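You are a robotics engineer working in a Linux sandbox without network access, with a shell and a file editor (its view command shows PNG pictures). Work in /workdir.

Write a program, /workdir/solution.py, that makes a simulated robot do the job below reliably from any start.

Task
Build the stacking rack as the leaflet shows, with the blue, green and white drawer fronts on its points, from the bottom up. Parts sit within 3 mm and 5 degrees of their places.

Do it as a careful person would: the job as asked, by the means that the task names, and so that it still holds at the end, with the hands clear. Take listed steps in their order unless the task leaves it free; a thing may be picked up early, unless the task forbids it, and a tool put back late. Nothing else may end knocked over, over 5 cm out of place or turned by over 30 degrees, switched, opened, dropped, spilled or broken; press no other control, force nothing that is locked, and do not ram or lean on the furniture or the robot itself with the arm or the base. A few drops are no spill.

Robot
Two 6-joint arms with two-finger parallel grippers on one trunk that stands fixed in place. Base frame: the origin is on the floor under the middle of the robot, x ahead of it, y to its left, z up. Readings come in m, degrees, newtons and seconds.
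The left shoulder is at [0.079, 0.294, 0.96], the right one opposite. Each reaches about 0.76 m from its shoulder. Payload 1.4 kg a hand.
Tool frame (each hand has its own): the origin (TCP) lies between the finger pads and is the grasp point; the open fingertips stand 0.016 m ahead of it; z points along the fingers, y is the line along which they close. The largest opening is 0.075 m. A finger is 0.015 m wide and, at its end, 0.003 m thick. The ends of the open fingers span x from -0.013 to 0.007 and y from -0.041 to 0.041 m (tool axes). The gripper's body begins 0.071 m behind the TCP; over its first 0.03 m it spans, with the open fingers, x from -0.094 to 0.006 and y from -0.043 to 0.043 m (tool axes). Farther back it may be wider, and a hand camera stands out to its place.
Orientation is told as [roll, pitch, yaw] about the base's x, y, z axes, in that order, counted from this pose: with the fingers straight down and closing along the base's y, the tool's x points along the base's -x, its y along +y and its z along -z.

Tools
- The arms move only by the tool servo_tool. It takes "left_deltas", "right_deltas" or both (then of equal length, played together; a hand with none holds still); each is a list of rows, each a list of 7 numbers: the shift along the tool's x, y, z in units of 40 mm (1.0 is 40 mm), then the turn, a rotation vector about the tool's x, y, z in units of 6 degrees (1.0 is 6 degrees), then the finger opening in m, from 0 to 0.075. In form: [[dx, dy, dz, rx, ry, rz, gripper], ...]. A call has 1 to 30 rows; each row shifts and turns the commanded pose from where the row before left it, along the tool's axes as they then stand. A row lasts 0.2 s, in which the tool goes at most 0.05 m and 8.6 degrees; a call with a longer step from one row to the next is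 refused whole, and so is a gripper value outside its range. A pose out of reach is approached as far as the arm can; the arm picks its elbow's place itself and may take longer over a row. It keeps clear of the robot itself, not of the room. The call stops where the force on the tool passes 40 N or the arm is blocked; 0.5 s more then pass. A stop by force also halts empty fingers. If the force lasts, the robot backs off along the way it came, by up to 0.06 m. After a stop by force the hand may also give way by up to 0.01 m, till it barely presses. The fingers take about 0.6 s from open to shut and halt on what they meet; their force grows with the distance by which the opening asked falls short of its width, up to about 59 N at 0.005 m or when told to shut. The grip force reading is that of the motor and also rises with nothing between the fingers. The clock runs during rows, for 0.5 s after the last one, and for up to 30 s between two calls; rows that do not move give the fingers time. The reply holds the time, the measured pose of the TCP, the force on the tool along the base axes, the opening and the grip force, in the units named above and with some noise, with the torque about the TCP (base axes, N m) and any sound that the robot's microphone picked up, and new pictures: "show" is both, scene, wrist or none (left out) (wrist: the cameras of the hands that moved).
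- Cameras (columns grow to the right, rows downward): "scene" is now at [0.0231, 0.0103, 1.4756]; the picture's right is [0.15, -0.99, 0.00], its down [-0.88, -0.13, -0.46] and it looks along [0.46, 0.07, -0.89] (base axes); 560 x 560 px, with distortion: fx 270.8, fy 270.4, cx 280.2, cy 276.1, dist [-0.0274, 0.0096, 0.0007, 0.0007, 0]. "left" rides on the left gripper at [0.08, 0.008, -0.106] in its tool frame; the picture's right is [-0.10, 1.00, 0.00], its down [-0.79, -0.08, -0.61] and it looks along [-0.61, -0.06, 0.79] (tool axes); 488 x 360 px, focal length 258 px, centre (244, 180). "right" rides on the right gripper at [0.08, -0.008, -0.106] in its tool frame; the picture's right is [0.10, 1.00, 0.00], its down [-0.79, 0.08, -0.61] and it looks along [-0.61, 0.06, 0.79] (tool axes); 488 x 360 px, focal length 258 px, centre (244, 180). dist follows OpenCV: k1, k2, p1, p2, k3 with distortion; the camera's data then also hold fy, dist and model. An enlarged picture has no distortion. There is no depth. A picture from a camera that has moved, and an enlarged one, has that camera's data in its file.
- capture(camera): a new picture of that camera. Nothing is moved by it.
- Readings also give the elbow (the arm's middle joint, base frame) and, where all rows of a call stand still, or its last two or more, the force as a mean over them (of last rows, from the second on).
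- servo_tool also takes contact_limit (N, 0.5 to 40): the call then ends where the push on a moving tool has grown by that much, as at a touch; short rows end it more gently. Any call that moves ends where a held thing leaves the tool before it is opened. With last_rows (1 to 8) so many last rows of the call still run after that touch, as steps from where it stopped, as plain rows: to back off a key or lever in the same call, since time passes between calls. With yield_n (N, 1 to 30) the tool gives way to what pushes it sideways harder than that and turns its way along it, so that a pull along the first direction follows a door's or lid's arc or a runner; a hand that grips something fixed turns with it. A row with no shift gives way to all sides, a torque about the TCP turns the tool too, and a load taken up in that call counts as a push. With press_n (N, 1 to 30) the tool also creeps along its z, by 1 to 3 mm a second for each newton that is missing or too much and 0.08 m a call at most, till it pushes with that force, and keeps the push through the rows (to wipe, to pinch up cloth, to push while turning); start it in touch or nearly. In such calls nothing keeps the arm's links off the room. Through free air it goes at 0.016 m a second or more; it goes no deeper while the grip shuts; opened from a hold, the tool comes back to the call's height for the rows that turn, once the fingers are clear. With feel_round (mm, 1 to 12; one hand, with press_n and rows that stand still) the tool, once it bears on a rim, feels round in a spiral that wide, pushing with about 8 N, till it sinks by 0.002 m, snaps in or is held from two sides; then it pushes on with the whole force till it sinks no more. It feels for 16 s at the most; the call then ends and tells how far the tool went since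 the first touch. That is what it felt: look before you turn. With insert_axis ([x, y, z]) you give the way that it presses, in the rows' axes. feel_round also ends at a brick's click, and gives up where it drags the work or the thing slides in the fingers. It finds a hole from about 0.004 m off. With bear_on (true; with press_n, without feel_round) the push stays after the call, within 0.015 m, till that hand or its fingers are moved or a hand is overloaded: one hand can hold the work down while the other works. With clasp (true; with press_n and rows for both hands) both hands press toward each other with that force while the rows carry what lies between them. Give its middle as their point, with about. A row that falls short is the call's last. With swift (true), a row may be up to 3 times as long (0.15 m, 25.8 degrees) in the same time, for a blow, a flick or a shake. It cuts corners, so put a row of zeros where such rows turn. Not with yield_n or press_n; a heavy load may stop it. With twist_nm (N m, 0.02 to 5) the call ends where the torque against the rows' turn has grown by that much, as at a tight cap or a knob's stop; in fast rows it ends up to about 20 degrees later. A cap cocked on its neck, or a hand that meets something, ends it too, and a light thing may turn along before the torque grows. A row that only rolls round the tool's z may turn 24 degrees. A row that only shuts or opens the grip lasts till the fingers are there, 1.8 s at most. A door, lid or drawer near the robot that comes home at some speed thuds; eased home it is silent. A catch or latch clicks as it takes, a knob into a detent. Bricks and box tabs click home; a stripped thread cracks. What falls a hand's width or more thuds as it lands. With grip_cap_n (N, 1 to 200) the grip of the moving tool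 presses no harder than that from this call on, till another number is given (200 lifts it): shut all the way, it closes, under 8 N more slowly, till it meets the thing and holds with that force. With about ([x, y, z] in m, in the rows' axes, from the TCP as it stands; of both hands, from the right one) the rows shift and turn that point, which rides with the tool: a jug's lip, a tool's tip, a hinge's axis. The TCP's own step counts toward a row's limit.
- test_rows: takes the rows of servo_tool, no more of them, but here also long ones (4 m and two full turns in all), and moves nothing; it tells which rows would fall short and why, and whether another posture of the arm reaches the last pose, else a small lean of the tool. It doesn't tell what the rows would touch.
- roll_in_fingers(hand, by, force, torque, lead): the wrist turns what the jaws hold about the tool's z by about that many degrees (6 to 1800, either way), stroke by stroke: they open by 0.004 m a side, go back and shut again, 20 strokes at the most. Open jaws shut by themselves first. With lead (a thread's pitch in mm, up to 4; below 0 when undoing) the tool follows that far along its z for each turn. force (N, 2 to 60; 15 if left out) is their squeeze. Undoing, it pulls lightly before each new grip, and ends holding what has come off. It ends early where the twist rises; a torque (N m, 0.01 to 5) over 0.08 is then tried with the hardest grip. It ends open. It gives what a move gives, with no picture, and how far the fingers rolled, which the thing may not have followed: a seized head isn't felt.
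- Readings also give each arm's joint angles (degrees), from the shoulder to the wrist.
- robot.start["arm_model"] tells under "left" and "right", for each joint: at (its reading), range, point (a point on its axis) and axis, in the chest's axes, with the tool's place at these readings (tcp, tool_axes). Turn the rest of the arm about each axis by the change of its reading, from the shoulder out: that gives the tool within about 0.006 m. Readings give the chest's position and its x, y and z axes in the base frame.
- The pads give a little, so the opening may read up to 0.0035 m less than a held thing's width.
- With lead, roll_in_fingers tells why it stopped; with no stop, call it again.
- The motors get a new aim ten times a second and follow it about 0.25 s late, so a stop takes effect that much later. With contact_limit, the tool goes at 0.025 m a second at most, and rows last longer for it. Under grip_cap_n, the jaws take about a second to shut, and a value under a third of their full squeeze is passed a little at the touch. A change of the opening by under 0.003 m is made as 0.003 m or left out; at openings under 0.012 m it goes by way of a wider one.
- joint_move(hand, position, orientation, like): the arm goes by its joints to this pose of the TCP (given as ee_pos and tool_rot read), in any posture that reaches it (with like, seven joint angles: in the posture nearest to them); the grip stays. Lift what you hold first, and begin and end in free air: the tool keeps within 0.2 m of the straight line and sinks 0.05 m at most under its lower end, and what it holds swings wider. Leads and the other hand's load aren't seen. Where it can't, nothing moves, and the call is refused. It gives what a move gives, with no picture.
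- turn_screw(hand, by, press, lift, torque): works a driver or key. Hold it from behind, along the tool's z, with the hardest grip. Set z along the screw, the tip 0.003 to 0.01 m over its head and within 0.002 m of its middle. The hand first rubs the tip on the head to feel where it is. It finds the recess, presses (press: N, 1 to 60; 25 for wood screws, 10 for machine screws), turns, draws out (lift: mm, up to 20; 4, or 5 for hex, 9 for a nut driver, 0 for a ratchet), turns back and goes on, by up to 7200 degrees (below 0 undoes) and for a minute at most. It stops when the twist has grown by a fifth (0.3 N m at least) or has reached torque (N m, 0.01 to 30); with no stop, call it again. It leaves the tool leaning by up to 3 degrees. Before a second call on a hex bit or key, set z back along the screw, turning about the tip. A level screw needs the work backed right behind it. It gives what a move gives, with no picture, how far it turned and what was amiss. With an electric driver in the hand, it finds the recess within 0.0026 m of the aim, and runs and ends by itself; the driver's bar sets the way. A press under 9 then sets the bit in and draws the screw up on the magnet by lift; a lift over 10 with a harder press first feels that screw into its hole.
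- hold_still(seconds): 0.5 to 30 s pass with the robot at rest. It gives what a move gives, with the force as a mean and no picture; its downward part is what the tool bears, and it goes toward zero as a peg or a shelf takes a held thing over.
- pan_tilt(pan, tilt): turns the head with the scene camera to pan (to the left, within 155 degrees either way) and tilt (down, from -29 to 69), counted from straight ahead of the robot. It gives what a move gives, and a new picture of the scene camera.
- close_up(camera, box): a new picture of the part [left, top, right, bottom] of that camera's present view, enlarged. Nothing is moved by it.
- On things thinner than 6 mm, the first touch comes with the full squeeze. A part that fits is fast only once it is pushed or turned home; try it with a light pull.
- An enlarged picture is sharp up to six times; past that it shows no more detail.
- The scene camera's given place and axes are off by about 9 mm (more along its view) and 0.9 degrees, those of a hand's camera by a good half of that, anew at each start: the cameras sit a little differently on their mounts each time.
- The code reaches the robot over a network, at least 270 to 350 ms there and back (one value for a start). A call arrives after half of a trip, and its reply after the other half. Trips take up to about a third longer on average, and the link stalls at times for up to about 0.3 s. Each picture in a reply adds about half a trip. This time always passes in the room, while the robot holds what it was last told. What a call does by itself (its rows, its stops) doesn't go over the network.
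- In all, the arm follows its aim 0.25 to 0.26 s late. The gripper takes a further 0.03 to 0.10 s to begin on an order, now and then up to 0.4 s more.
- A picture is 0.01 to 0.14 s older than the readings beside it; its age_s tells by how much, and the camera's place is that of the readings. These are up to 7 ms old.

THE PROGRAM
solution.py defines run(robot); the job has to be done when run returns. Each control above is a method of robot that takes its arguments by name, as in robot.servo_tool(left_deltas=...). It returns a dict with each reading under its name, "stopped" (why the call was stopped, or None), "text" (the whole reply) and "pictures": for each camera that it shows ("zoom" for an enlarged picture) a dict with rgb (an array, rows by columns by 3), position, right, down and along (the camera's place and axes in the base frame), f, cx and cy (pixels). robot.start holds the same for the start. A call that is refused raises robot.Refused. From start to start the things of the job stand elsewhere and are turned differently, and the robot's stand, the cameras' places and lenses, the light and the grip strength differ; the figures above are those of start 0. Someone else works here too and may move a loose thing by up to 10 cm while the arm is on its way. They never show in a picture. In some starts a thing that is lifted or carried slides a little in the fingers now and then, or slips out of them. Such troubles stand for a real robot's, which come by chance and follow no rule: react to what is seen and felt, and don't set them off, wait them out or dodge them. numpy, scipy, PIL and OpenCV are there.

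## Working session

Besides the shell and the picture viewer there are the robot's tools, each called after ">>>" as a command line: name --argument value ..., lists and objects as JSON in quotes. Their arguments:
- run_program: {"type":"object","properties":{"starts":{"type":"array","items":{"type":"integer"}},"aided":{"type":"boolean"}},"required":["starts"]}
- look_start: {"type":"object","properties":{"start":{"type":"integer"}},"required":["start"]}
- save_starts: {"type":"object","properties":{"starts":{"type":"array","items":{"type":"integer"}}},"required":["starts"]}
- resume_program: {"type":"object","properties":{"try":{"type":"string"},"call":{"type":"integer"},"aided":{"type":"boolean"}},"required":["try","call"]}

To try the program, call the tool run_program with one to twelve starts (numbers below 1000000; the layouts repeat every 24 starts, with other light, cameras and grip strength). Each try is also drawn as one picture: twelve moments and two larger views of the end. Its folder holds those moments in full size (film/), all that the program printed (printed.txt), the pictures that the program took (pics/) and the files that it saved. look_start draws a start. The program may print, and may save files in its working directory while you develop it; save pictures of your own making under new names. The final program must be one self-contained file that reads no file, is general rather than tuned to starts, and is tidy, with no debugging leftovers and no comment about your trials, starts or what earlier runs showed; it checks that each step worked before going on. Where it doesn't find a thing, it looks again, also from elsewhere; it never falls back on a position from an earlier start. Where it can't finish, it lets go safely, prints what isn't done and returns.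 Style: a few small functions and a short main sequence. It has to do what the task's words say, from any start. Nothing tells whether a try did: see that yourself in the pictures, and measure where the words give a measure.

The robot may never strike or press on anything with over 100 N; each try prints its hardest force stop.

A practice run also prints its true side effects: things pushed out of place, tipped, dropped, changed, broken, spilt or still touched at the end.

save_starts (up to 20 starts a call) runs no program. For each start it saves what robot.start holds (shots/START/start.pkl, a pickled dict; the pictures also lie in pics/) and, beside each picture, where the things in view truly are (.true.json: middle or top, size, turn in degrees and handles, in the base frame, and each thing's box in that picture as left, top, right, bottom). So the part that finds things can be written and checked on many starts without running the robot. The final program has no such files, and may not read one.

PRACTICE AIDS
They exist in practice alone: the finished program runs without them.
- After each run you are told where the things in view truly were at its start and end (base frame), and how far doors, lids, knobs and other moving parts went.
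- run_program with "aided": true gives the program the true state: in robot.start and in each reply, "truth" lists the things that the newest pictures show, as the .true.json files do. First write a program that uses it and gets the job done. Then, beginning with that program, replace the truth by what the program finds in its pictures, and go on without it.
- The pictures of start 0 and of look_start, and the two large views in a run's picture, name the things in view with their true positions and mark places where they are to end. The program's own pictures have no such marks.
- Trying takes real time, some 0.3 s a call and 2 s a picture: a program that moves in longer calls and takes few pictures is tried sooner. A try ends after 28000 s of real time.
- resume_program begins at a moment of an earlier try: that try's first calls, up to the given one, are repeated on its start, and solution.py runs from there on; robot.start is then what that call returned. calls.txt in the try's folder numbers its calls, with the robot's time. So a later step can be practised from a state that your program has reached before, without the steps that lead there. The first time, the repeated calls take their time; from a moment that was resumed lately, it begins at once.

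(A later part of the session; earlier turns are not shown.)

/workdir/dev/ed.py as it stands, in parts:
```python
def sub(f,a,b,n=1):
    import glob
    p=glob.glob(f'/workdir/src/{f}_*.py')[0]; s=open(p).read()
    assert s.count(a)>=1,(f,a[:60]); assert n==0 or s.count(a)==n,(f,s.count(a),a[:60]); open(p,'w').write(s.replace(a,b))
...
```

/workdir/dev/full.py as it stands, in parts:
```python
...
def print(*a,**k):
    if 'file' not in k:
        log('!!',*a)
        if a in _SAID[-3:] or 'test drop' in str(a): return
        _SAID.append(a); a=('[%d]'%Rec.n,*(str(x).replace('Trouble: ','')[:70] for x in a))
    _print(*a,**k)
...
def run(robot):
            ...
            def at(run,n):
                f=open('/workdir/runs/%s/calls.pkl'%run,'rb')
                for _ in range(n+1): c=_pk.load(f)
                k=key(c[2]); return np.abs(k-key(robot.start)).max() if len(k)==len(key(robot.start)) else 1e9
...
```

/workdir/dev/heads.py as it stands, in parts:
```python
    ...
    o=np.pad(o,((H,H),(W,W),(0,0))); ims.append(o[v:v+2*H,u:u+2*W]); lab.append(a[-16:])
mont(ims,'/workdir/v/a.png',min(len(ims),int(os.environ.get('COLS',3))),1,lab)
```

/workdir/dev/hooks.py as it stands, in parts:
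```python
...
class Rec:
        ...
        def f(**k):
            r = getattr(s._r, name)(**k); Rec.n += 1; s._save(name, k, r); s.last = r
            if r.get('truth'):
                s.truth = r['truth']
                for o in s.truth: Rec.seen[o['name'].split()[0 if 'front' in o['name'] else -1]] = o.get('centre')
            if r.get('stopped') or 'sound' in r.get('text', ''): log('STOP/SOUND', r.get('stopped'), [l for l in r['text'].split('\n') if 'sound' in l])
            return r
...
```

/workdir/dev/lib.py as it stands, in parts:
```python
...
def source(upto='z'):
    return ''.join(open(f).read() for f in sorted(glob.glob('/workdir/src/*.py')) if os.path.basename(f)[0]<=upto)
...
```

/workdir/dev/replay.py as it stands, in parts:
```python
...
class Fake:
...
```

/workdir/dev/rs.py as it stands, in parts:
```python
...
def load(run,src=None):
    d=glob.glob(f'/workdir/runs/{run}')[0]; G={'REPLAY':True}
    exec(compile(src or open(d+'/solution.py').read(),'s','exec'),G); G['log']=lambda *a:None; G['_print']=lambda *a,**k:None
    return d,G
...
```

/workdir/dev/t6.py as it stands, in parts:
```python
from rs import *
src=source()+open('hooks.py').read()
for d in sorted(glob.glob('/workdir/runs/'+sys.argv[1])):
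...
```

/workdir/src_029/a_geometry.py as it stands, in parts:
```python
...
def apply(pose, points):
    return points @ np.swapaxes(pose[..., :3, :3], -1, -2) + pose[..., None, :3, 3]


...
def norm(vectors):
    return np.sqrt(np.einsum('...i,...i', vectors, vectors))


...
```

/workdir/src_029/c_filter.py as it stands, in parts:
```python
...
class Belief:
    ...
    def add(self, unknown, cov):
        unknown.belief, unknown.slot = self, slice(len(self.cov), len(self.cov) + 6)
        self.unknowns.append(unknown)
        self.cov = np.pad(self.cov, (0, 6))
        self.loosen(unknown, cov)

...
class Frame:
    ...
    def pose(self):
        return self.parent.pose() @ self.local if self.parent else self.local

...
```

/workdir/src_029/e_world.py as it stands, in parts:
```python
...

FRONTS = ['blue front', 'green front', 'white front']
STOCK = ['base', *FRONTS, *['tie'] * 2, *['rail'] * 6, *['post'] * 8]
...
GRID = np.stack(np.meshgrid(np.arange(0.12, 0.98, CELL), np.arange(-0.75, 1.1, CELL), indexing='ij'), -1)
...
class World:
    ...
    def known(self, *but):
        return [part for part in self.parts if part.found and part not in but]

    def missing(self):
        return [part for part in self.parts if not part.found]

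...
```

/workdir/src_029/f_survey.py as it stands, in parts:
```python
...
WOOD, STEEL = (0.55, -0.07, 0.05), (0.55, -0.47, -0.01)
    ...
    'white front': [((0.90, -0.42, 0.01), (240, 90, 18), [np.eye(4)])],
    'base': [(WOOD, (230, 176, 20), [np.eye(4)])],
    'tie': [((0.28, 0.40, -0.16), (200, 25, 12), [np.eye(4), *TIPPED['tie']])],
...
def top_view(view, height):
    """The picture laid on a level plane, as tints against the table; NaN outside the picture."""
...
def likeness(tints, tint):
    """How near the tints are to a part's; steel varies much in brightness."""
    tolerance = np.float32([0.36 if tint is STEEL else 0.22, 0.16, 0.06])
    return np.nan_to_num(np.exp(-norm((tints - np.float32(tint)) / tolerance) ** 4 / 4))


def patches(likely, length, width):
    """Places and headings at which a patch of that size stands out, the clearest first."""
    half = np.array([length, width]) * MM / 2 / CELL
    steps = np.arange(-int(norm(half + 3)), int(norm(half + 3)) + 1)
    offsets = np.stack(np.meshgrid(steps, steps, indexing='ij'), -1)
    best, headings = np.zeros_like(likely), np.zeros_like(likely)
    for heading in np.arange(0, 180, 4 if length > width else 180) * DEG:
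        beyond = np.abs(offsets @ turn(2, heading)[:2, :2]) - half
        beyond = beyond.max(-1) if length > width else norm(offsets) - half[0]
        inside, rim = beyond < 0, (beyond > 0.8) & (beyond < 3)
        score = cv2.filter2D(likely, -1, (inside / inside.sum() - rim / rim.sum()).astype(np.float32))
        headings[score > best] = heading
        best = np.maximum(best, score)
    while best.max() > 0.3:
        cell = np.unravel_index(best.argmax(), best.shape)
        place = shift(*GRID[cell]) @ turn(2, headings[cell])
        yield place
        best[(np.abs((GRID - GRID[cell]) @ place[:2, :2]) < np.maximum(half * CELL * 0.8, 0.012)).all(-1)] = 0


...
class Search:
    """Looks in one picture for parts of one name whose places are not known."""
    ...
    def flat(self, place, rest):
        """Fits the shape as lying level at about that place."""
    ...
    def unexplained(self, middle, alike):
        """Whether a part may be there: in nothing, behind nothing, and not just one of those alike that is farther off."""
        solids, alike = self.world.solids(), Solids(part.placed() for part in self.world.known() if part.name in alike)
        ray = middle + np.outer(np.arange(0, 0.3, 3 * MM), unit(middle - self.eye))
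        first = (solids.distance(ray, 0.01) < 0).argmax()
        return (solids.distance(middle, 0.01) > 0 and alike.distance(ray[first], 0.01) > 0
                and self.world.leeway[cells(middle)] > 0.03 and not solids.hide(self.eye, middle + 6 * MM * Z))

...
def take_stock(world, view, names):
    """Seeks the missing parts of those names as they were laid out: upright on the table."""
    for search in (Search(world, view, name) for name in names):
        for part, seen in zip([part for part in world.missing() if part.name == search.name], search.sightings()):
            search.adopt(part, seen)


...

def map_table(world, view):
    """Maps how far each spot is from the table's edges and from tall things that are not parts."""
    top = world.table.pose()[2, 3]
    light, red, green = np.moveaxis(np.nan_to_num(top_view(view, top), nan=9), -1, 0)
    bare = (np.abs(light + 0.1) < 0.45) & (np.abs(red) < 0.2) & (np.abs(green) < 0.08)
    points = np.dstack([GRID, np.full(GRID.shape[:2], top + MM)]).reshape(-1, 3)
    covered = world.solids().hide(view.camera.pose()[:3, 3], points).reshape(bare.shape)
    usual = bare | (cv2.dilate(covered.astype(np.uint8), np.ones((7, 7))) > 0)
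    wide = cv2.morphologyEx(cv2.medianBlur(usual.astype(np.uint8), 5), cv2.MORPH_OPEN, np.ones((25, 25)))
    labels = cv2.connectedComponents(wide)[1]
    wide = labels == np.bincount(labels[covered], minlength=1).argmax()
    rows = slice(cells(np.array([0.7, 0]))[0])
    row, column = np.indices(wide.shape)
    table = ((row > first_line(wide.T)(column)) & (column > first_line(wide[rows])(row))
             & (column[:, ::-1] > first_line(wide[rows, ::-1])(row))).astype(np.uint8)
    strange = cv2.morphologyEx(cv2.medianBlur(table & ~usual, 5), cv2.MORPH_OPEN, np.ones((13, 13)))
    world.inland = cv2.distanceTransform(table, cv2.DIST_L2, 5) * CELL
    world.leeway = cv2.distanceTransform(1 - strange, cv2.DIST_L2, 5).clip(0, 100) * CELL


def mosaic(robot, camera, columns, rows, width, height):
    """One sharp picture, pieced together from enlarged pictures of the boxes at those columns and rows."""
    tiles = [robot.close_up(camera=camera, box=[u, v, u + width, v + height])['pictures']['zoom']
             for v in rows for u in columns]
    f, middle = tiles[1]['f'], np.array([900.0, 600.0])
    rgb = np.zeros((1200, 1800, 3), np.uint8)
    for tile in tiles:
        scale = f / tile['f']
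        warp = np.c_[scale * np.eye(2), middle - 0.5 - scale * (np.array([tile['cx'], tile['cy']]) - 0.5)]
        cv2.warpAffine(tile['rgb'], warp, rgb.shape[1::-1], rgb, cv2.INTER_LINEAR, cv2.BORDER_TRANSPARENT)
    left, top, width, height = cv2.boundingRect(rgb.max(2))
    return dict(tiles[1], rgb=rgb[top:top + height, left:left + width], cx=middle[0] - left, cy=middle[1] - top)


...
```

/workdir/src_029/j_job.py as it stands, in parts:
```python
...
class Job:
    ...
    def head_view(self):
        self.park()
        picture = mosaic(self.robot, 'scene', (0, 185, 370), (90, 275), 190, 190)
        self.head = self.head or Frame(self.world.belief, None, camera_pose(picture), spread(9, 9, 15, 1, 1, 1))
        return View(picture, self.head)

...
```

View /workdir/runs/029_start219/film.png

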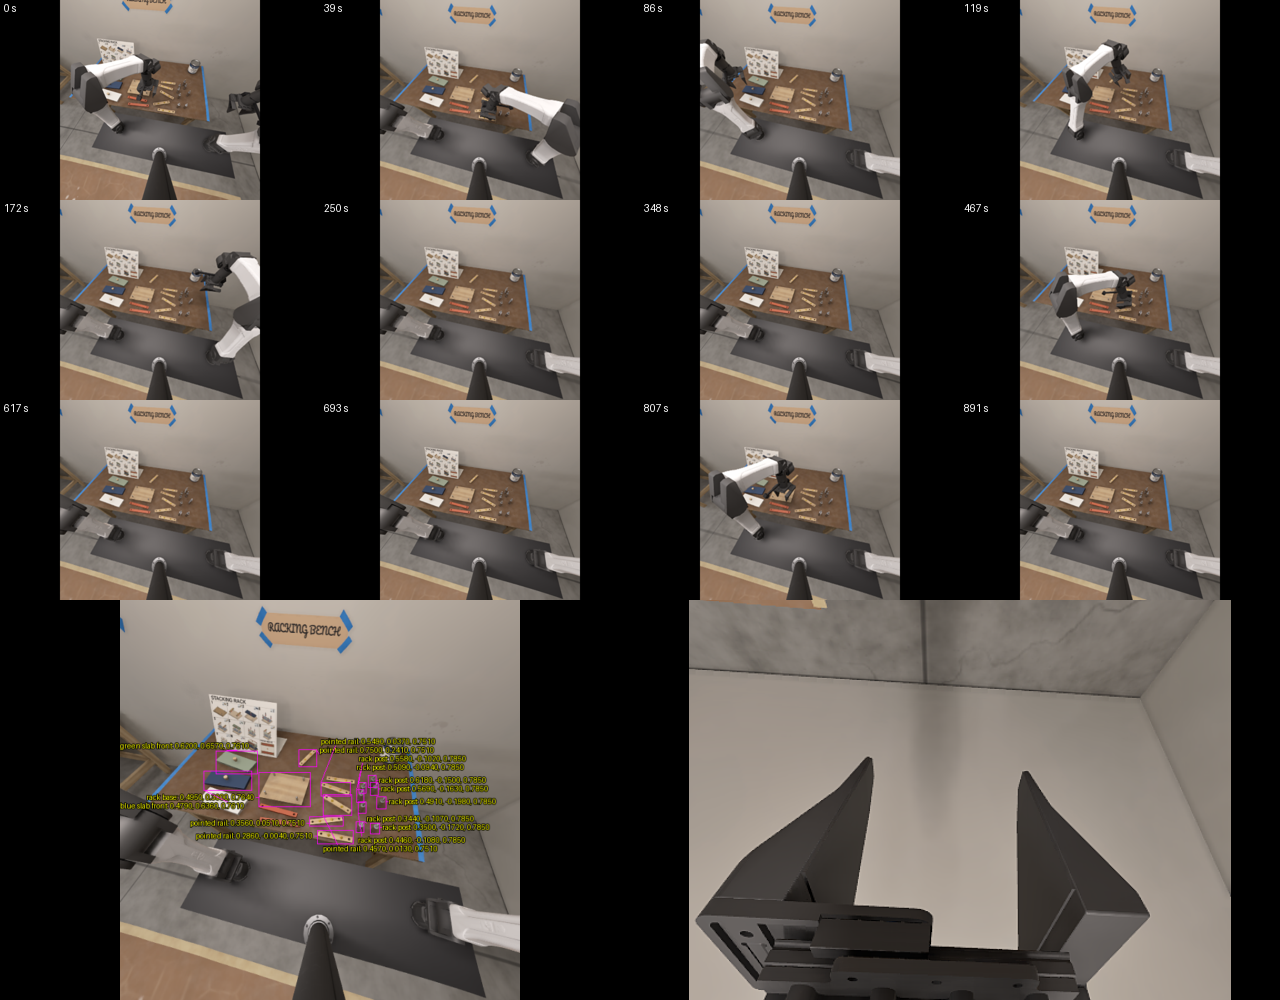

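```bash
cd /workdir; cat src/g_arm.py
```

```text
# ---------------------------------------------------------------- the arms

STIFFNESS = np.array([80, 80, 80, 10, 10, 10.0])            # N m a radian
SHAKE = np.outer([0.8, -0.62, 0.46, -0.32, 0.2, -0.1, 0], [1, 0, 0, 0, 1, 1]) * DEG  # frees joints from friction
LEANS = np.arange(-40, 20) * DEG
STRAIGHT = 15 * DEG                                         # with a straighter elbow the arm is unsteady
CRUISE = 0.11                                               # over the table; clears a standing post
WEIGHTS = {'front': 2.6, 'post': 0.6, 'rail': 0.25, 'tie': 0.3, 'base': 0.0}  # N


def ball_row(a, b, radius):
    """Balls that fill the space between two centres (mm)."""
    count = 1 + int(np.ceil(norm(np.subtract(b, a)) / (1.4 * radius)))
    return np.c_[np.linspace(a, b, count), np.full(count, radius)] * MM


FINGER = np.concatenate([ball_row((6.5 - r, r, z), (back + r, r, z), r) for z, back, r in (
    (14.3, -6.5, 1.7), (10.5, -10, 2.2), (5.5, -14, 2.9), (-1, -19, 3.7), (-9, -26, 4.9), (-19, -36, 6.5),
    (-32, -52, 9.5), (-50, -92, 14))])
HAND = np.concatenate([*(ball_row((-6, y, -77), (-85, y, -77), 14) for y in (-33, -11, 11, 33)),
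                       ball_row((-44, 0, -110), (-44, 0, -175), 30), ball_row((-85, -15, -97), (-85, 15, -97), 15),
                       ball_row((-5, 0, -122), (65, 0, -122), 9), ball_row((86, -8, -122), (86, 8, -122), 15)])
LINKS = {2: ball_row((0, 0, 0), (0, 0, 252), 38),
         3: np.r_[ball_row((-45, 0, 74), (-80, 0, 74), 32), ball_row((-45, 0, 30), (-45, 0, 30), 35)]}


def place_balls(poses, balls):
    centres = apply(poses, balls[:, :3])
    return np.concatenate([centres, np.broadcast_to(balls[:, 3:], centres.shape[:-1] + (1,))], -1)


def hand_balls(opening):
    finger = FINGER + [0, opening / 2, 0, 0]
    return np.r_[finger, finger * [1, -1, 1, 1], HAND]


class Arm:
    """One arm: where its tool truly is, and how to bring it somewhere.

    Joint angles are those of the readings; poses are true ones.
    """

    def __init__(self, robot, world, side):
        self.robot, self.world, self.side, self.held, self.grips = robot, world, side, None, None
        belief, start = world.belief, robot.start
        self.linkage = Linkage(start['arm_model'][side], np.array(start['chest position']))
        self.root = Frame(belief, None, np.eye(4), spread(2, 2, 2, 0.1, 0.1, 0.1))
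        self.offset, self.drift = Angles(belief, np.eye(6) * (2.5 * DEG) ** 2), Angles(belief, DRIFT)
        self.aim = self.reading(start)
        self.q, self.width = self.linkage.inverse(self.aim), start[side + '_grip_width']
        self.opening, self.lag = self.width, np.zeros(6)
        mount = invert(self.aim) @ camera_pose(start['pictures'][side])
        self.camera = Frame(belief, self, mount, spread(4, 4, 5, 0.7, 0.7, 0.7))
        self.home = np.array([90 if side == 'left' else -90, 0, 80, 80, 0, 0]) * DEG

    def reading(self, reply):
        pose = shift(*reply[self.side + '_ee_pos'])
        pose[:3, :3] = Rotation.from_euler('xyz', reply[self.side + '_tool_rot'], degrees=True).as_matrix()
        return pose @ turn(1, np.pi)

    def true(self, q):
        return q + self.offset.value + self.drift.value

    def pose(self, q=None):
        return self.root.pose() @ self.linkage.forward(self.true(self.q if q is None else q))

    def level_axes(self):
        """Ahead, aside and up for the hand, as columns."""
        aside = unit(self.pose()[:3, 1] * (X + Y))
        return np.c_[np.cross(aside, Z), aside, Z]

    def jacobian(self):
        out = self.root.jacobian()
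        out[:, self.offset.slot] = out[:, self.drift.slot] = adjoint(self.root.pose()) @ self.linkage.screws(self.true(self.q))
        return out

    def joints(self, poses):
        return self.linkage.inverse(invert(self.root.pose()) @ poses) - self.true(0)

    def room(self, q):
        """The angle that is left to the nearest joint limit, or to a nearly straight elbow."""
        straight = np.minimum(q, self.true(q))[..., 2] - self.linkage.bend - STRAIGHT
        return np.minimum(np.minimum(q - self.linkage.low, self.linkage.high - q).min(-1), straight)

    def allowed(self, q):
        """The nearest joint angles that may be asked for."""
        lack = np.maximum(self.linkage.bend + STRAIGHT - DEG - q[..., 2:3], 0)
        return np.clip(q + lack * [0, -0.5, 1, -0.5, 0, 0], self.linkage.low + 1.5 * DEG, self.linkage.high - 1.5 * DEG)

    def nearest(self, poses):
        """Joint angles for poses in free air; to reach them, the tool leans about its TCP as little as will do."""
        x, y, z = np.moveaxis(poses[..., None, :3, 3], -1, 0)
        pivots = shift(x, y, z) @ turn(2, np.arctan2(y - self.linkage.hub[1], x - self.linkage.hub[0]))
        q = self.joints(pivots @ turn(1, LEANS) @ invert(pivots) @ poses[..., None, :, :])
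        best = (np.abs(LEANS) + 8 * np.maximum(4 * DEG - self.room(q), 0)).argmin(-1)
        return self.allowed(np.take_along_axis(q, best[..., None, None], -2)[..., 0, :])

    def balls(self, q, opening, load=NO_BALLS):
        """The space that the arm takes up, with a load that is given in the tool's axes."""
        frames = [self.root.pose() @ frame for frame in self.linkage.frames(self.true(q))]
        return np.concatenate([place_balls(frames[-1], np.r_[hand_balls(opening), load]),
                               *(place_balls(frames[link], balls) for link, balls in LINKS.items())], -2)

    def space(self, q, opening):
        """The arm's balls, each with a margin that grows with its distance from the fingers."""
        balls = self.balls(q, opening)
        far = norm(balls[..., :3] - self.pose(q)[..., None, :3, 3])
        balls[..., 3] += np.clip(0.06 * far - 2 * MM, 0, 0.012)
        return balls

    def droop(self, q):
        """How far the held part's weight bends each joint."""
        if not self.held:
            return np.zeros(6)
        force, centre = WEIGHTS[self.held.kind] * Z, (self.pose(q) @ self.held.local)[:3, 3]
        return self.linkage.screws(self.true(q)).T @ np.r_[force, np.cross(centre, force)] / STIFFNESS

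    def lead(self, q):
        """Where to aim so that the tool, with its lag and load, comes to rest at those joint angles."""
        pose = self.linkage.forward(self.allowed(q) + self.droop(q))
        pose = upright(pose) @ from_step(self.lag) @ invert(upright(pose)) @ pose
        return self.linkage.forward(self.allowed(self.linkage.inverse(pose)))

    def learn(self, goal, share, most):
        """Adds a share of the tool's miss to the lag, up to the most in shift and in turn."""
        miss = np.r_[(goal - self.pose())[:3, 3], to_step(goal @ invert(self.pose()))[3:]]
        self.lag = np.clip(self.lag + share * miss, -np.repeat(most, 3), np.repeat(most, 3))

    def drive(self, path, opening=None, rest=1, show=False):
        """Follows joint angles row by row. Gives the reply."""
        if any(self.room(q) < -30 * DEG for q in path):
            raise Trouble(f'the way leads out of the {self.side} arm\'s reach')
        self.opening = np.clip(self.opening if opening is None else opening, 0, 0.075)
        rows = []
        for aim in map(self.lead, path):
            while norm(to_step(invert(self.aim) @ aim)) > 1e-6:
                step = to_step(invert(self.aim) @ aim)
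                step /= np.ceil(max(norm(step[:3]) / 0.048, norm(step[3:]) / (8.3 * DEG)))
                rows.append([*(step[:3] / 0.04), *(step[3:] / (6 * DEG)), self.opening])
                self.aim = self.aim @ from_step(step)
        rows += [[0, 0, 0, 0, 0, 0, self.opening]] * max(rest, not rows)
        for first in range(0, len(rows), 30):
            deltas = {self.side + '_deltas': np.array(rows[first:first + 30], float).tolist()}
            reply = self.robot.servo_tool(**deltas, show='wrist' if show and first + 30 >= len(rows) else 'none')
            self.sense(reply)
            if reply['stopped'] or 'out of reach' in reply['text']:
                self.regain(reply)
                raise Trouble(f"the {self.side} arm fell short: {reply['stopped'] or 'out of reach'}")
        self.world.brush(place_balls(self.pose(), hand_balls(self.width)))
        return reply

    def sense(self, reply):
        q = self.linkage.inverse(self.reading(reply))
        keep = np.exp(-np.abs(q - self.q).max() / (30 * DEG) - 0.01)
        self.drift.value *= keep
        self.world.belief.loosen(self.drift, (1 - keep ** 2) * DRIFT, keep)
        self.q, self.width = q, reply[self.side + '_grip_width']

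    def regain(self, reply):
        """After a stop the robot's aim is unknown, so it is set to where the tool stands."""
        self.aim = self.reading(reply)
        with contextlib.suppress(self.robot.Refused):
            self.sense(self.robot.joint_move(hand=self.side, position=reply[self.side + '_ee_pos'],
                                             orientation=reply[self.side + '_tool_rot'],
                                             like=reply[self.side + '_joint angles']))

    def sweep(self, a, b, step=0.035):
        """Joint angles that lead evenly from one posture to another."""
        poses = self.linkage.forward(np.linspace(a, b, 6))
        steps = np.array([to_step(invert(one) @ other) for one, other in zip(poses, poses[1:])])
        count = int(np.ceil(5 * max(norm(steps[:, :3]).max(), 0.3 * norm(steps[:, 3:]).max(), 1e-6) / step))
        return np.linspace(a, b, count + 1)[1:]

    def route(self, goal, opening):
        """A path to the goal's joint angles that keeps clear of everything."""
        solids, load = self.world.solids(self.held), NO_BALLS
        if self.held:
            load = apply(self.held.local, self.held.shape.edges[::3, :3])
            load = np.c_[load, np.full(len(load), MM)]
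        ends = self.pose(np.array([self.q, goal]))[:, :3, 3]

        @functools.cache
        def tightest(a, b):
            path = self.sweep(a, b, 0.015)
            away = norm(self.pose(path)[:, None, :3, 3] - ends).min(1)
            gaps = self.world.clearance(self.balls(path, opening, load), solids).min(1)
            return gaps[gaps < 0.35 * away - 2 * MM].min(initial=np.inf)

        def stations(q):
            out = turn(2, q[0])[:3, 0]
            moves = np.array([up * Z - back * out for up in (0, 0.03, 0.06, 0.1, 0.15, 0.21) for back in (0, 0.06, 0.14)])
            found = np.r_[[q], self.nearest(shift(*moves[1:].T) @ self.pose(q))]
            balls = self.balls(found, opening, load)
            low = np.maximum(self.world.table.pose()[2, 3] + CRUISE - (balls[..., 2] - balls[..., 3]).min(1), 0)
            brink = np.maximum(0.08 - self.world.inland[cells(self.pose(found)[:, :3, 3])], 0) * bool(self.held)
            return zip(norm(moves) + 5 * low * (norm(ends[0, :2] - ends[1, :2]) > 0.06) + 2 * brink, found)

        pairs = sorted(itertools.product(stations(self.q), stations(goal)), key=lambda pair: pair[0][0] + pair[1][0])
        for gap, ((_, a), (_, b)) in itertools.product((0.022, 0.01, 0.003, -0.003), pairs):
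            if all(tightest(tuple(one), tuple(other)) > gap for one, other in ((self.q, a), (b, goal), (a, b))):
                return np.concatenate([self.sweep(self.q, a), self.sweep(a, b), self.sweep(b, goal)])
        raise Trouble(f'the {self.side} arm has no clear path')

    def travel(self, goal, opening=None):
        self.drive(self.route(goal, max(self.width, opening or 0)), opening)

    def hover(self, goal, learning):
        """Comes down on the goal from just above it, and learns by how much the tool lags."""
        down = self.allowed(self.joints(shift(z=np.linspace(8 * MM, 0, len(SHAKE))) @ goal))
        reply = self.drive(np.r_[self.sweep(self.q, down[0], 0.025), down + SHAKE], show=True)
        self.learn(goal, learning, (15 * MM, 3 * DEG))
        return reply

    def plumb(self, goal, start, end, step, show=False, up=Z):
        """Moves straight between two heights over the goal, and at the end no longer bears what it holds."""
        heights = np.linspace(start, end, 2 + int(abs(end - start) / step))[1:]
        path = self.joints(shift(*np.outer(up, heights)) @ goal)
        return self.drive(np.r_[path, path[-1] - np.outer([0.5, 1], self.droop(path[-1]))], show=show)

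    def rise(self, height, up=Z):
        """Goes straight up, slowly at first, as far as the joints allow."""
        heights = np.r_[3, 6, 10, 15, 21, 28, np.arange(40, 200, 15)] * MM
        self.drive(self.nearest(shift(*np.outer(up, heights[heights <= height + MM])) @ self.pose()))

    def grip(self, opening):
        self.drive([], opening, rest=3)

    def picture(self):
        """A reply with a picture that is taken once the arm is at rest."""
        return self.drive([], show=True)

    def fingers(self):
        """The balls of the hand that can be in its camera's view."""
        return place_balls(self.pose(), hand_balls(self.width)[:2 * len(FINGER) + 24])

    def view(self, reply):
        return View(reply['pictures'][self.side], self.camera)

    def look(self, reply, doubts=(), limit=0.5):
        """Brings the world up to date with the hand camera's picture in the reply."""
        return self.world.observe(self.view(reply), self.fingers(), doubts, limit)
```

```bash
cd /workdir/dev; cat rs.py; cat > t7.py <<'E'
from rs import *
src=source()+open('hooks.py').read()
d,G=load(sys.argv[1],src); f=Fake(d); job=G['Job'](f); w=job.world
f.pan_tilt(pan=12,tilt=57); f.n=next(i for i,c in enumerate(f.calls) if c[0]=='close_up')-1; job.park=lambda *a:None
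view=job.head_view()
globals().update({k:v for k,v in G.items() if not k.startswith('__') and k not in ('view','job')})
take_stock(w,view,['blue front','green front','white front'])
print([p.name for p in w.known()])
s=Search(w,view,'base')
tv=top_view(view,.76)
print('tint at base', np.nanmedian(tv[(np.abs(GRID-[.495,.31])<.05).all(-1)],0))
lk=likeness(tv,WOOD)
Image.fromarray((lk[::-1,::-1]*255).astype(np.uint8)).resize((1234,574)).save('/workdir/v/a.png')
for pl in itertools.islice(patches(lk,230,176),5):
    pl=w.table.pose()@pl; se=s.flat(pl,np.eye(4)); print(pl[:3,3],se.share,se.pose[:3,3],s.unexplained(apply(pl,np.outer(.014,Z)),['rail','base']))
E
python3 t7.py '029*219'
```

```text
"""replay from a snapshot: G,job,go = resume(run, snap, src)"""
from replay import *
def load(run,src=None):
    d=glob.glob(f'/workdir/runs/{run}')[0]; G={'REPLAY':True}
    exec(compile(src or open(d+'/solution.py').read(),'s','exec'),G); G['log']=lambda *a:None; G['_print']=lambda *a,**k:None
    return d,G
def snaps(d): return sorted(int(os.path.basename(f)[:4]) for f in glob.glob(d+'/snap/*.pkl'))
def resume(d,G,n,fake=None):
    f=fake or Fake(d); f.n=n; r=G['Rec'](f); G['Rec'].n=n
    return G['restore'](d+'/snap/%04d.pkl'%n)
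def first(d,done):
    import re
    L=open(d+'/dev.log').read().split('\n')
    for l,nx in zip(L,L[1:]):
        m=re.match(r'\[(\d+)\] == fit done (\d+)',l)
        if m and int(m[2])==done and 'inspect' not in nx: return int(m[1])
['blue front', 'green front', 'white front']
tint at base [ 0.58 -0.12  0.03]
[0.55 0.35 0.73] 0.4959151037861474 [0.53 0.36 0.73] True
[0.53 0.28 0.73] 0.39551963771373466 [0.53 0.28 0.73] True
```

View /workdir/v/a.png

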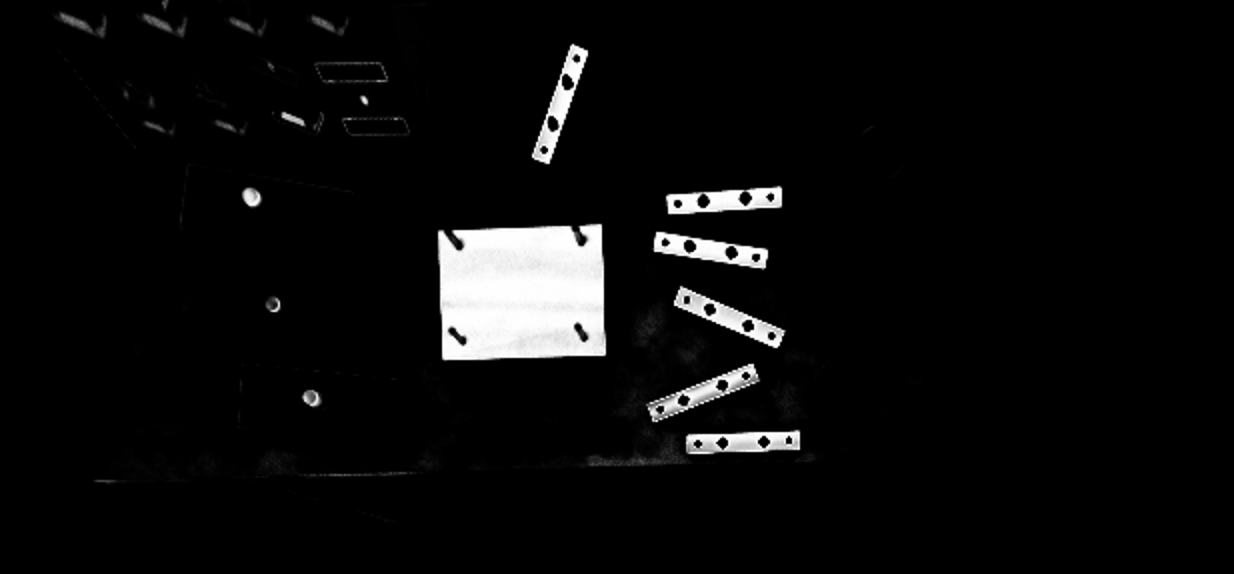

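```bash
cd /workdir; cat src/d_vision.py; ls runs | wc -l; du -sh runs; df -h /workdir | tail -1
```

```text
# ---------------------------------------------------------------- matching edges

class View:
    """A pinhole picture and the frame of the camera that took it."""

    def __init__(self, picture, camera):
        self.rgb, self.camera, self.f = np.ascontiguousarray(picture['rgb']), camera, picture['f']
        self.centre = np.array([picture['cx'], picture['cy']]) - 0.5
        self.size = np.array(self.rgb.shape[1::-1])
        sample = self.rgb[::4, ::4]
        mix = np.array([[1, 1, 1], [3, 0, -3], [-2, 4, -2]]) / (3 * np.median(sample[sample > 0]))
        self.colour = cv2.transform(self.rgb.astype(np.float32), mix.astype(np.float32))
        self.faint, self.gaps = self.find_edges()

    def find_edges(self):
        """The contrast that counts as an edge, and for eight directions the way to the nearest one."""
        smooth = cv2.GaussianBlur(self.colour, (0, 0), 0.8)
        dx, dy = (cv2.Sobel(smooth, -1, *order, scale=1 / 8) for order in ((1, 0), (0, 1)))
        xx, yy, xy = (np.einsum('ijk,ijk->ij', a, b) for a, b in ((dx, dx), (dy, dy), (dx, dy)))
        strength, angle = np.sqrt(xx + yy), np.arctan2(2 * xy, xx - yy) / 2
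        faint = max(0.012, 2.2 * float(np.percentile(strength[::3, ::3][strength[::3, ::3] > 0], 35)))
        gradient = [(np.minimum(strength / faint, 200) * 100 * f(angle)).astype(np.int16) for f in (np.cos, np.sin)]
        ridge = cv2.Canny(*gradient, 100, 160, L2gradient=True) > 0
        gaps = []
        for direction in np.arange(8) * np.pi / 8:
            along = ridge.copy()
            along[ridge] = np.abs(np.cos(angle[ridge] - direction)) > 0.92
            gap = cv2.distanceTransform((~along).astype(np.uint8), cv2.DIST_L2, 3)
            gaps.append(np.minimum(4 * gap, 255).astype(np.uint8))
        return faint, np.array(gaps)

    def project(self, local):
        """Pixels of points that are given in the camera's axes."""
        return local[..., :2] / np.maximum(local[..., 2:], 1e-3) * self.f + self.centre

    def shows(self, pixels, border=4):
        return ((pixels > border) & (pixels < self.size - 1 - border)).all(-1)

    def outline(self, shape, pose, solids, balls):
        """Points and tangents, in the shape's axes, of its edges that this view should show."""
        eye = self.camera.pose()
        points, tangents, normal_a, normal_b, radius = np.split(shape.edges, [3, 6, 9, 12], 1)
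        sight = (invert(pose) @ eye)[:3, 3] - points
        offsets = radius * unit(np.cross(tangents, sight))
        points, normals = points + offsets, np.array([normal_a, normal_b])
        widths = (normals * sight).sum(-1) * self.f * 10 * MM / norm(sight) ** 2
        keep = np.where(radius[:, 0], ((normals * offsets).sum(-1) >= 0).all(0), widths.max(0) > 2)
        keep &= ~((widths > 0.4) & (widths < 2)).any(0)
        keep &= norm(np.cross(tangents, unit(sight))) > 0.3
        world = apply(pose, points)
        keep &= self.shows(self.project(apply(invert(eye), world)))
        keep[keep] = ~solids.hide(eye[:3, 3], world[keep])
        if keep.any() and len(balls):
            rays, offsets = world[keep] - eye[:3, 3], balls[:, :3] - eye[:3, 3]
            nearest = np.clip(rays @ offsets.T / norm(rays)[:, None] ** 2, 0, 1)
            keep[keep] = (norm(nearest[..., None] * rays[:, None] - offsets) > balls[:, 3] + 2 * MM).all(1)
        return points[keep], tangents[keep]

    def linearise(self, pose, points, tangents):
        """Pixels, edge normals, and how a small motion of the pose moves the pixels."""
        relative = invert(self.camera.pose()) @ pose
        local = apply(relative, points)
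        lens = np.zeros((len(points), 2, 3))
        lens[:, 0, 0] = lens[:, 1, 1] = 1
        lens[:, :, 2] = -local[:, :2] / local[:, 2:]
        lens = lens * (self.f / local[:, 2, None, None]) @ relative[:3, :3]
        normals = unit(np.einsum('ijk,ik->ij', lens, tangents))[:, ::-1] * [1, -1]
        return self.project(local), normals, np.concatenate([lens, np.cross(points[:, None], lens)], 2)

    def search(self, pose, points, tangents, cov):
        """The motion of the pose, within the covariance, that best lays the points on edges."""
        every = 1 + len(points) // 120
        pixels, normals, slopes = self.linearise(pose, points[::every], tangents[::every])
        root = np.linalg.cholesky(cov + 1e-14 * np.eye(6))
        slopes = slopes @ root
        gram = np.einsum('ijk,ijl->kl', slopes, slopes) / len(slopes)
        reach = np.sqrt(np.trace(gram))
        if reach < 1.0:
            return np.zeros(6)
        directions = np.round(np.arctan2(normals[:, 1], normals[:, 0]) / np.pi * 8).astype(int) % 8
        random = np.random.default_rng(0)
        tries = random.standard_normal((int(np.clip(200 * reach, 300, 3000)), 6)) * 1.2
        tries[0] = 0
        for blur in np.geomspace(max(reach / 3, 1.2), 1.0, 2 + int(1.5 * np.log2(reach))):
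            moved = (pixels + 0.5).astype(np.float32) + (tries @ slopes.reshape(-1, 6).T).reshape(len(tries), -1, 2)
            u, v = (np.clip(moved[..., i], 0, self.size[i] - 1).astype(np.int32) for i in (0, 1))
            closeness = np.exp(-0.5 * (np.arange(256) / 4 / blur) ** 2)
            scores = closeness[self.gaps[directions, v, u]].mean(1) - 0.004 * norm(tries) ** 2
            best = tries[np.argsort(-scores)[:20]]
            scatter = np.linalg.cholesky(np.linalg.inv(4 * np.eye(6) + 4 * gram / blur ** 2))
            tries = np.r_[best, np.repeat(best, 20, 0) + random.standard_normal((400, 6)) @ scatter.T]
        return root @ best[0]

    def nearest_edges(self, pixels, normals, reach):
        """For each pixel, the way along its normal to the best edge; NaN where there is none."""
        steps = np.arange(-reach - 2.5, reach + 2.6, 0.5)
        spots = (pixels[:, None, None] + steps[:, None, None] * normals[:, None, None]
                 + np.array([-1.2, 0, 1.2])[:, None] * (normals[:, ::-1] * [1, -1])[:, None, None])
        spots = spots.reshape(len(pixels), -1, 2).astype(np.float32)
        profile = cv2.remap(self.colour, spots, None, cv2.INTER_LINEAR, borderMode=cv2.BORDER_REPLICATE)
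        profile = profile.reshape(len(pixels), len(steps), 3, 3).mean(2)
        slope = 2 * norm(gaussian_filter1d(profile, 1.4, axis=1, order=1))
        before, here, after = slope[:, :-2], slope[:, 1:-1], slope[:, 2:]
        peaks = (here > before) & (here >= after) & (here > self.faint) & (np.abs(steps[1:-1]) <= reach)
        ways = steps[1:-1] + 0.25 * (before - after) / np.minimum(before - 2 * here + after, -1e-9)
        best = (peaks * here * np.exp(-(steps[1:-1] / reach) ** 2)).argmax(1)
        return np.where(peaks.any(1), ways[np.arange(len(pixels)), best], np.nan)

    def fit(self, pose, points, tangents, cov, search_cov):
        """Fits the pose to the picture: the share of points on edges, the motion, and its evidence."""
        step = self.search(pose, points, tangents, search_cov)
        for reach, tolerance in ((3, 1.0), (2, 0.6), (2, 0.5)):
            pixels, normals, slopes = self.linearise(pose @ from_step(step), points, tangents)
            misses = self.nearest_edges(pixels, normals, reach)
            matched = np.isfinite(misses)
            slopes = np.einsum('ij,ijk->ik', normals, slopes)[matched]
            wanted = misses[matched] + slopes @ step
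            noise = (0.25 ** 2 + (norm(slopes[:, :3]) * 0.15 * MM) ** 2) * max(3, matched.sum() / 12)
            for _ in range(3):
                weights = 1 / noise / (1 + ((wanted - slopes @ step) / tolerance) ** 2)
                information, pull = (slopes.T * weights) @ slopes, (slopes.T * weights) @ wanted
                step = cov @ np.linalg.solve(np.eye(6) + information @ cov, pull)
        share = np.exp(-0.5 * (wanted - slopes @ step) ** 2).sum() / len(points)
        return share, step, information, pull
105
11G	runs
/dev/vda        252G   13G   69G  16% /
```

```bash
cd /workdir/dev; cat ed.py; cat > t8.py <<'E'
"""initial detection on earlier starts: missing parts, and the way from patch to fit"""
from rs import *
src=source()+open('hooks.py').read()
seen=set(); rows=[]
runs=[d for p in sys.argv[1:] for d in sorted(glob.glob('/workdir/runs/'+p))]
for d in runs:
    k=d.split('start')[-1]
    if k in seen or not os.path.exists(d+'/calls.pkl'): continue
    seen.add(k)
    try:
        d,G=load(os.path.basename(d),src); f=Fake(d); job=G['Job'](f); w=job.world; t0=time.time()
        f.n=next(i for i,c in enumerate(f.calls) if c[0]=='close_up')-1; job.park=lambda *a:None
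        view=job.head_view()
    except Exception as e: print(k,'skip',repr(e)[:50]); continue
    flat=G['Search'].flat; got={}
    def spy(self,place,rest):
        s=flat(self,place,rest)
        if s.share>.65: got.setdefault(self.name.split()[-1],[]).append((np.linalg.norm((s.pose-place)[:2,3])*1e3,s.share))
        return s
    G['Search'].flat=spy
    G['take_stock'](w,view,[n for n in G['LOOKS'] if n!='post'])
    for _ in range(3): G['map_table'](w,view); G['take_stock'](w,view,G['LOOKS'])
    print(k,[p.name for p in w.missing()],' '.join('%s %.0f/%.2f'%(n[:2],max(a for a,b in v),min(b for a,b in v)) for n,v in got.items()),flush=True)
E
python3 - <<'E'
from ed import *
sub('f',"(beyond > 0.8) & (beyond < 3)","(beyond > 0.8) & (beyond < 2.2 + width / 25)")
sub('f',"'base': [(WOOD, (230, 176, 20)","'base': [(WOOD, (230, 176, 14)")
E
(python3 t8.py '029*' '028*' > /tmp/a.txt &  python3 t8.py '027*' '026*' > /tmp/b.txt; wait); cat /tmp/a.txt /tmp/b.txt
```

```text
def sub(f,a,b,n=1):
    import glob
    p=glob.glob(f'/workdir/src/{f}_*.py')[0]; s=open(p).read()
    assert s.count(a)>=1,(f,a[:60]); assert n==0 or s.count(a)==n,(f,s.count(a),a[:60]); open(p,'w').write(s.replace(a,b))
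def swap(f,start,end,new):
    """replaces from the start marker up to (not including) the end marker; end None = end of file"""
    import glob
    p=glob.glob(f'/workdir/src/{f}_*.py')[0]; s=open(p).read(); i=s.index(start); j=len(s) if end is None else s.index(end,i+1)
    open(p,'w').write(s[:i]+new+s[j:])
216 [] fr 8/0.90 ba 5/0.90 ti 2/0.90 ra 3/0.89 po 3/0.77
217 [] fr 2/0.99 ba 5/0.89 ti 2/0.87 ra 4/0.82 po 2/0.80
218 [] fr 19/0.91 ba 1/0.89 ti 3/0.89 ra 2/0.87 po 3/0.77
219 ['base', 'rail', 'rail', 'rail', 'rail'] fr 32/0.82 ti 5/0.85 po 4/0.65 ra 5/0.67
220 [] fr 8/0.98 ba 4/0.91 ti 1/0.81 ra 2/0.85 po 3/0.74
221 [] fr 9/0.99 ba 5/0.88 ti 3/0.78 ra 3/0.88 po 3/0.82
222 [] fr 14/0.83 ba 6/0.80 ti 1/0.87 ra 7/0.82 po 3/0.80
223 [] fr 9/0.98 ba 3/0.88 ti 1/0.84 ra 2/0.87 po 3/0.77
192 [] fr 8/0.93 ba 5/0.87 ti 2/0.85 ra 4/0.87 po 3/0.69
193 [] fr 6/0.92 ba 4/0.68 ti 2/0.81 ra 4/0.68 po 4/0.75
194 [] fr 3/0.98 ba 4/0.88 ti 2/0.88 ra 2/0.87 po 3/0.80
195 [] fr 2/0.98 ba 3/0.86 ti 2/0.88 ra 1/0.86 po 3/0.76
196 [] fr 3/0.99 ba 4/0.90 ti 1/0.86 ra 2/0.84 po 3/0.77
197 [] fr 5/0.97 ba 3/0.89 ti 1/0.93 ra 3/0.86 po 3/0.74
198 [] fr 4/0.98 ba 3/0.91 ti 2/0.90 ra 4/0.89 po 4/0.79
199 [] fr 7/0.98 ba 4/0.89 ti 1/0.82 ra 2/0.86 po 3/0.75
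168 [] fr 5/0.95 ba 6/0.89 ti 1/0.90 ra 3/0.89 po 3/0.75
169 [] fr 4/0.99 ba 4/0.90 ti 3/0.87 ra 3/0.77 po 3/0.76
170 [] fr 4/0.98 ba 4/0.91 ti 1/0.90 ra 2/0.88 po 2/0.78
171 [] fr 7/0.98 ba 4/0.88 ti 1/0.89 ra 2/0.87 po 4/0.78
172 [] fr 3/0.97 ba 6/0.90 ti 2/0.87 ra 3/0.82 po 3/0.76
173 ['post'] fr 30/0.92 ba 2/0.87 ti 1/0.79 ra 2/0.89 po 4/0.74
174 [] fr 5/0.91 ba 2/0.73 ti 1/0.80 ra 3/0.76 po 4/0.72
175 [] fr 6/0.98 ba 3/0.88 ti 1/0.79 ra 3/0.83 po 3/0.73
176 [] fr 3/0.97 ba 4/0.93 ti 2/0.90 ra 3/0.87 po 3/0.78
177 [] fr 5/0.94 ba 6/0.88 ti 2/0.90 ra 3/0.89 po 3/0.75
178 [] fr 3/0.98 ba 4/0.89 ti 2/0.88 ra 4/0.81 po 3/0.73
179 [] fr 5/0.97 ba 4/0.91 ti 2/0.85 ra 2/0.92 po 3/0.75
155 skip KeyError('left')
```

```bash
cd /workdir; sed -n '/^def sightings/,/^def detect_rack/p' src_028/f_survey.py | head -90; cat src/c_filter.py
```

```text
def sightings(world, view, name, balls=NO_BALLS, level=0.0):
    """Poses at which unknown parts of that name lie at that level: found by colour, confirmed by their edges."""
    shape, floor = SHAPES[name.split()[-1]], world.table.pose() @ shift(z=level)
    for tint, (length, width, height), rests in LOOKS[name]:
        likely = likeness(top_view(view, floor[2, 3] + height * MM), tint) * (world.inland > 0) * (world.leeway > 0.03)
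        for place in itertools.islice(patches(likely, length, width), 24):
            solids, place = world.solids(), floor @ place
            foot, face = apply(place, np.outer([4, height], Z) * MM)
            if solids.distance(foot, 0.1) > 0 and not solids.hide(view.camera.pose()[:3, 3], face[None])[0]:
                fits = [try_pose(world, view, shape, place, rest, balls) for rest in rests]
                share, pose = max(fits, key=lambda fit: fit[0] + 0.15 * fit[1][2, 2].clip(0))
                if share > 0.65:
                    yield pose


def try_pose(world, view, shape, place, rest, balls):
    """How well the shape fits at about that place, and where exactly."""
    pose = place @ rest
    outline = view.outline(shape, pose, Solids([(shape, pose), *map(Part.placed, world.known())]), balls)
    if len(outline[0]) < 30:
        return 0.0, pose
    from_place, from_table = adjoint(invert(rest)), adjoint(invert(pose) @ world.table.pose())
    cov = from_place @ spread(4, 4, 0.1, 0.05, 0.05, 3) @ from_place.T
    share, step = view.fit(pose, *outline, cov + from_table @ world.relation(view, world.table)[1] @ from_table.T, cov)[:2]
    step = adjoint(rest) @ step
    return share, place @ shift(*step[:2]) @ turn(2, step[5]) @ rest


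def adopt(world, view, part, pose, balls):
    """Takes the part to be lying on the table at that pose."""
    part.attach(world.table, pose, UNPLACED, upright(pose))
    part.found, part.step, part.misses, part.laid = True, None, 0, False
    world.align(view, part, view.outline(*part.placed(), world.solids(), balls), near=True)


def detect(world, view, names, balls=NO_BALLS):
    """Seeks the missing parts of those names on the table."""
    for name in names:
        missing = sorted((part for part in world.missing() if part.name == name), key=lambda part: bool(part.step))
        for part, pose in zip(missing, sightings(world, view, name, balls)):
            adopt(world, view, part, pose, balls)


def lies_otherwise(world, view, part, share, balls):
    """Whether a close view shows a rail or tie to lie on another of its faces; if so, that is adopted."""
    if share > 0.8 or part.kind not in ('rail', 'tie') or part.parent is not world.table:
        return False
    middle = part.pose() @ shift(z=6 * MM)
    place = world.table.pose() @ shift(*middle[:2, 3]) @ turn(2, bearing(middle[:, 0]))
    part.found = False
    fits = [try_pose(world, view, part.shape, place, rest, balls) for rest in (np.eye(4), *TIPPED[part.kind])]
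    part.found = True
    best, pose = max(fits, key=lambda fit: fit[0])
    if best < max(0.7, share + 0.12) or pose[:, 2] @ middle[:, 2] > 0.9:
        return False
    adopt(world, view, part, pose, balls)
    return True


def detect_rack(world, view):


# ---------------------------------------------------------------- what is known, and how well

class Belief:
    """The shared covariance of all unknowns; each unknown owns six numbers of it."""

    def __init__(self):
        self.cov = np.zeros((0, 0))
        self.unknowns = []

    def add(self, unknown, cov):
        unknown.belief, unknown.slot = self, slice(len(self.cov), len(self.cov) + 6)
        self.unknowns.append(unknown)
        self.cov = np.pad(self.cov, (0, 6))
        self.loosen(unknown, cov)

    def loosen(self, unknown, cov, keep=1.0):
        """Keeps a share of what was known of the unknown, and adds doubt."""
        self.cov[unknown.slot] *= keep
        self.cov[:, unknown.slot] *= keep
        self.cov[unknown.slot, unknown.slot] += cov

    def fuse(self, jacobian, information, pull):
        cross = self.cov @ jacobian.T
        gain = cross @ np.linalg.inv(np.eye(6) + information @ jacobian @ cross)
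        self.cov -= gain @ information @ cross.T
        self.cov = (self.cov + self.cov.T) / 2
        for unknown in self.unknowns:
            unknown.correct(gain[unknown.slot] @ pull)


class Angles:
    """Six unknown joint errors."""

    def __init__(self, belief, cov):
        self.value = np.zeros(6)
        belief.add(self, cov)

    def correct(self, step):
        self.value = self.value + step


class Frame:
    """An unknown pose, given in its parent's axes."""

    def __init__(self, belief, parent, local, cov):
        self.parent, self.local = parent, local
        belief.add(self, cov)

    def correct(self, step):
        if step.any():
            self.local = self.local @ from_step(step)

    def pose(self):
        return self.parent.pose() @ self.local if self.parent else self.local

    def jacobian(self):
        """How the unknowns move this frame."""
        out = self.parent.jacobian() if self.parent else np.zeros((6, len(self.belief.cov)))
        out[:, self.slot] += adjoint(self.pose())
        return out

    def carry(self, cov, axes):
        """A covariance that is given at another pose, in this frame's own terms."""
        move = adjoint(invert(self.pose()) @ axes)
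        return move @ cov @ move.T

    def attach(self, parent, pose, cov, axes):
        self.parent, self.local = parent, invert(parent.pose()) @ pose
        self.belief.loosen(self, self.carry(cov, axes), keep=0.0)


class Part(Frame):
    """A part of the rack. It is loose, held by an arm, or fitted on the base for a step.

    The parent of a loose part is the table only if it lies flat on that; else it is the base.
    """

    def __init__(self, table, name):
        super().__init__(table.belief, table, np.eye(4), np.zeros((6, 6)))
        self.name, self.kind = name, name.split()[-1]
        self.shape = SHAPES[self.kind]
        self.found, self.step, self.misses, self.laid = False, None, 0, False

    def placed(self):
        return self.shape, self.pose()

    def planned(self):
        """The same, but a fitted part counts as right in its seat; the fingers can nudge it that far."""
        return self.shape, self.parent.pose() @ self.step.seat if self.step else self.pose()

    def ends(self, pose):
        return apply(pose, np.outer([-0.8, 0.8], X) * self.shape.solids[0, 3])

    def tipped(self):
        return bool(self.pose()[2, 2] < 0.5)

    def lost(self):
        return not self.step and (self.misses > 1 or not self.found)

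    def slides(self):
        """Whether it lies on something with no pin or finger to hold it."""
        return type(self.parent) in (Frame, Part) and (self.kind == 'front' or not self.step)

    def doubt(self, cov):
        """A covariance that is given in upright axes, in the part's own terms."""
        return self.carry(cov, upright(self.pose()))


class Solids:
    """The solids of some shapes, at their poses."""

    def __init__(self, placed):
        placed = list(placed)
        self.poses = np.array([pose @ shift(*row[:3]) for shape, pose in placed for row in shape.solids]).reshape(-1, 4, 4)
        self.sizes = np.array([row[3:] for shape, _ in placed for row in shape.solids]).reshape(-1, 4)

    def distance(self, points, limit):
        """Signed distance from each point to the nearest solid, up to the limit."""
        flat = points.reshape(-1, 3)
        best = np.full(len(flat), limit)
        for pose, size in zip(self.poses, self.sizes):
            reach = np.abs(pose[:3, :3]) @ (size[:3] + size[3] * (X + Y)) + limit
            near = np.flatnonzero(np.abs(flat[:, 2] - pose[2, 3]) < reach[2])
            near = near[(np.abs(flat[near, :2] - pose[:2, 3]) < reach[:2]).all(1)]
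            if len(near):
                x, y, z = (np.abs((flat[near] - pose[:3, 3]) @ pose[:3, :3]) - size[:3]).T
                best[near] = np.minimum(best[near], corner_distance(corner_distance(x, y) - size[3], z))
        return best.reshape(points.shape[:-1])

    def hide(self, eye, points):
        """Which points lie behind a solid, as seen from the eye."""
        hidden = np.zeros(len(points), bool)
        for pose, size in zip(self.poses, self.sizes):
            start, rays = (eye - pose[:3, 3]) @ pose[:3, :3], (points - eye) @ pose[:3, :3] + 1e-12
            half = size[:3] + size[3] * (X + Y) - 0.8 * MM
            a, b = (-half - start) / rays, (half - start) / rays
            enter, leave = np.minimum(a, b).max(1).clip(0), np.maximum(a, b).min(1).clip(None, 1)
            hit = enter < leave
            if size[3] and hit.any():
                nearest = np.clip(-(rays[:, :2] @ start[:2]) / norm(rays[:, :2]) ** 2, enter, leave)
                hit &= norm(start[:2] + nearest[:, None] * rays[:, :2]) < half[0]
            hidden |= hit
        return hidden


def corner_distance(a, b):
    return np.hypot(np.maximum(a, 0), np.maximum(b, 0)) + np.minimum(np.maximum(a, b), 0)
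```

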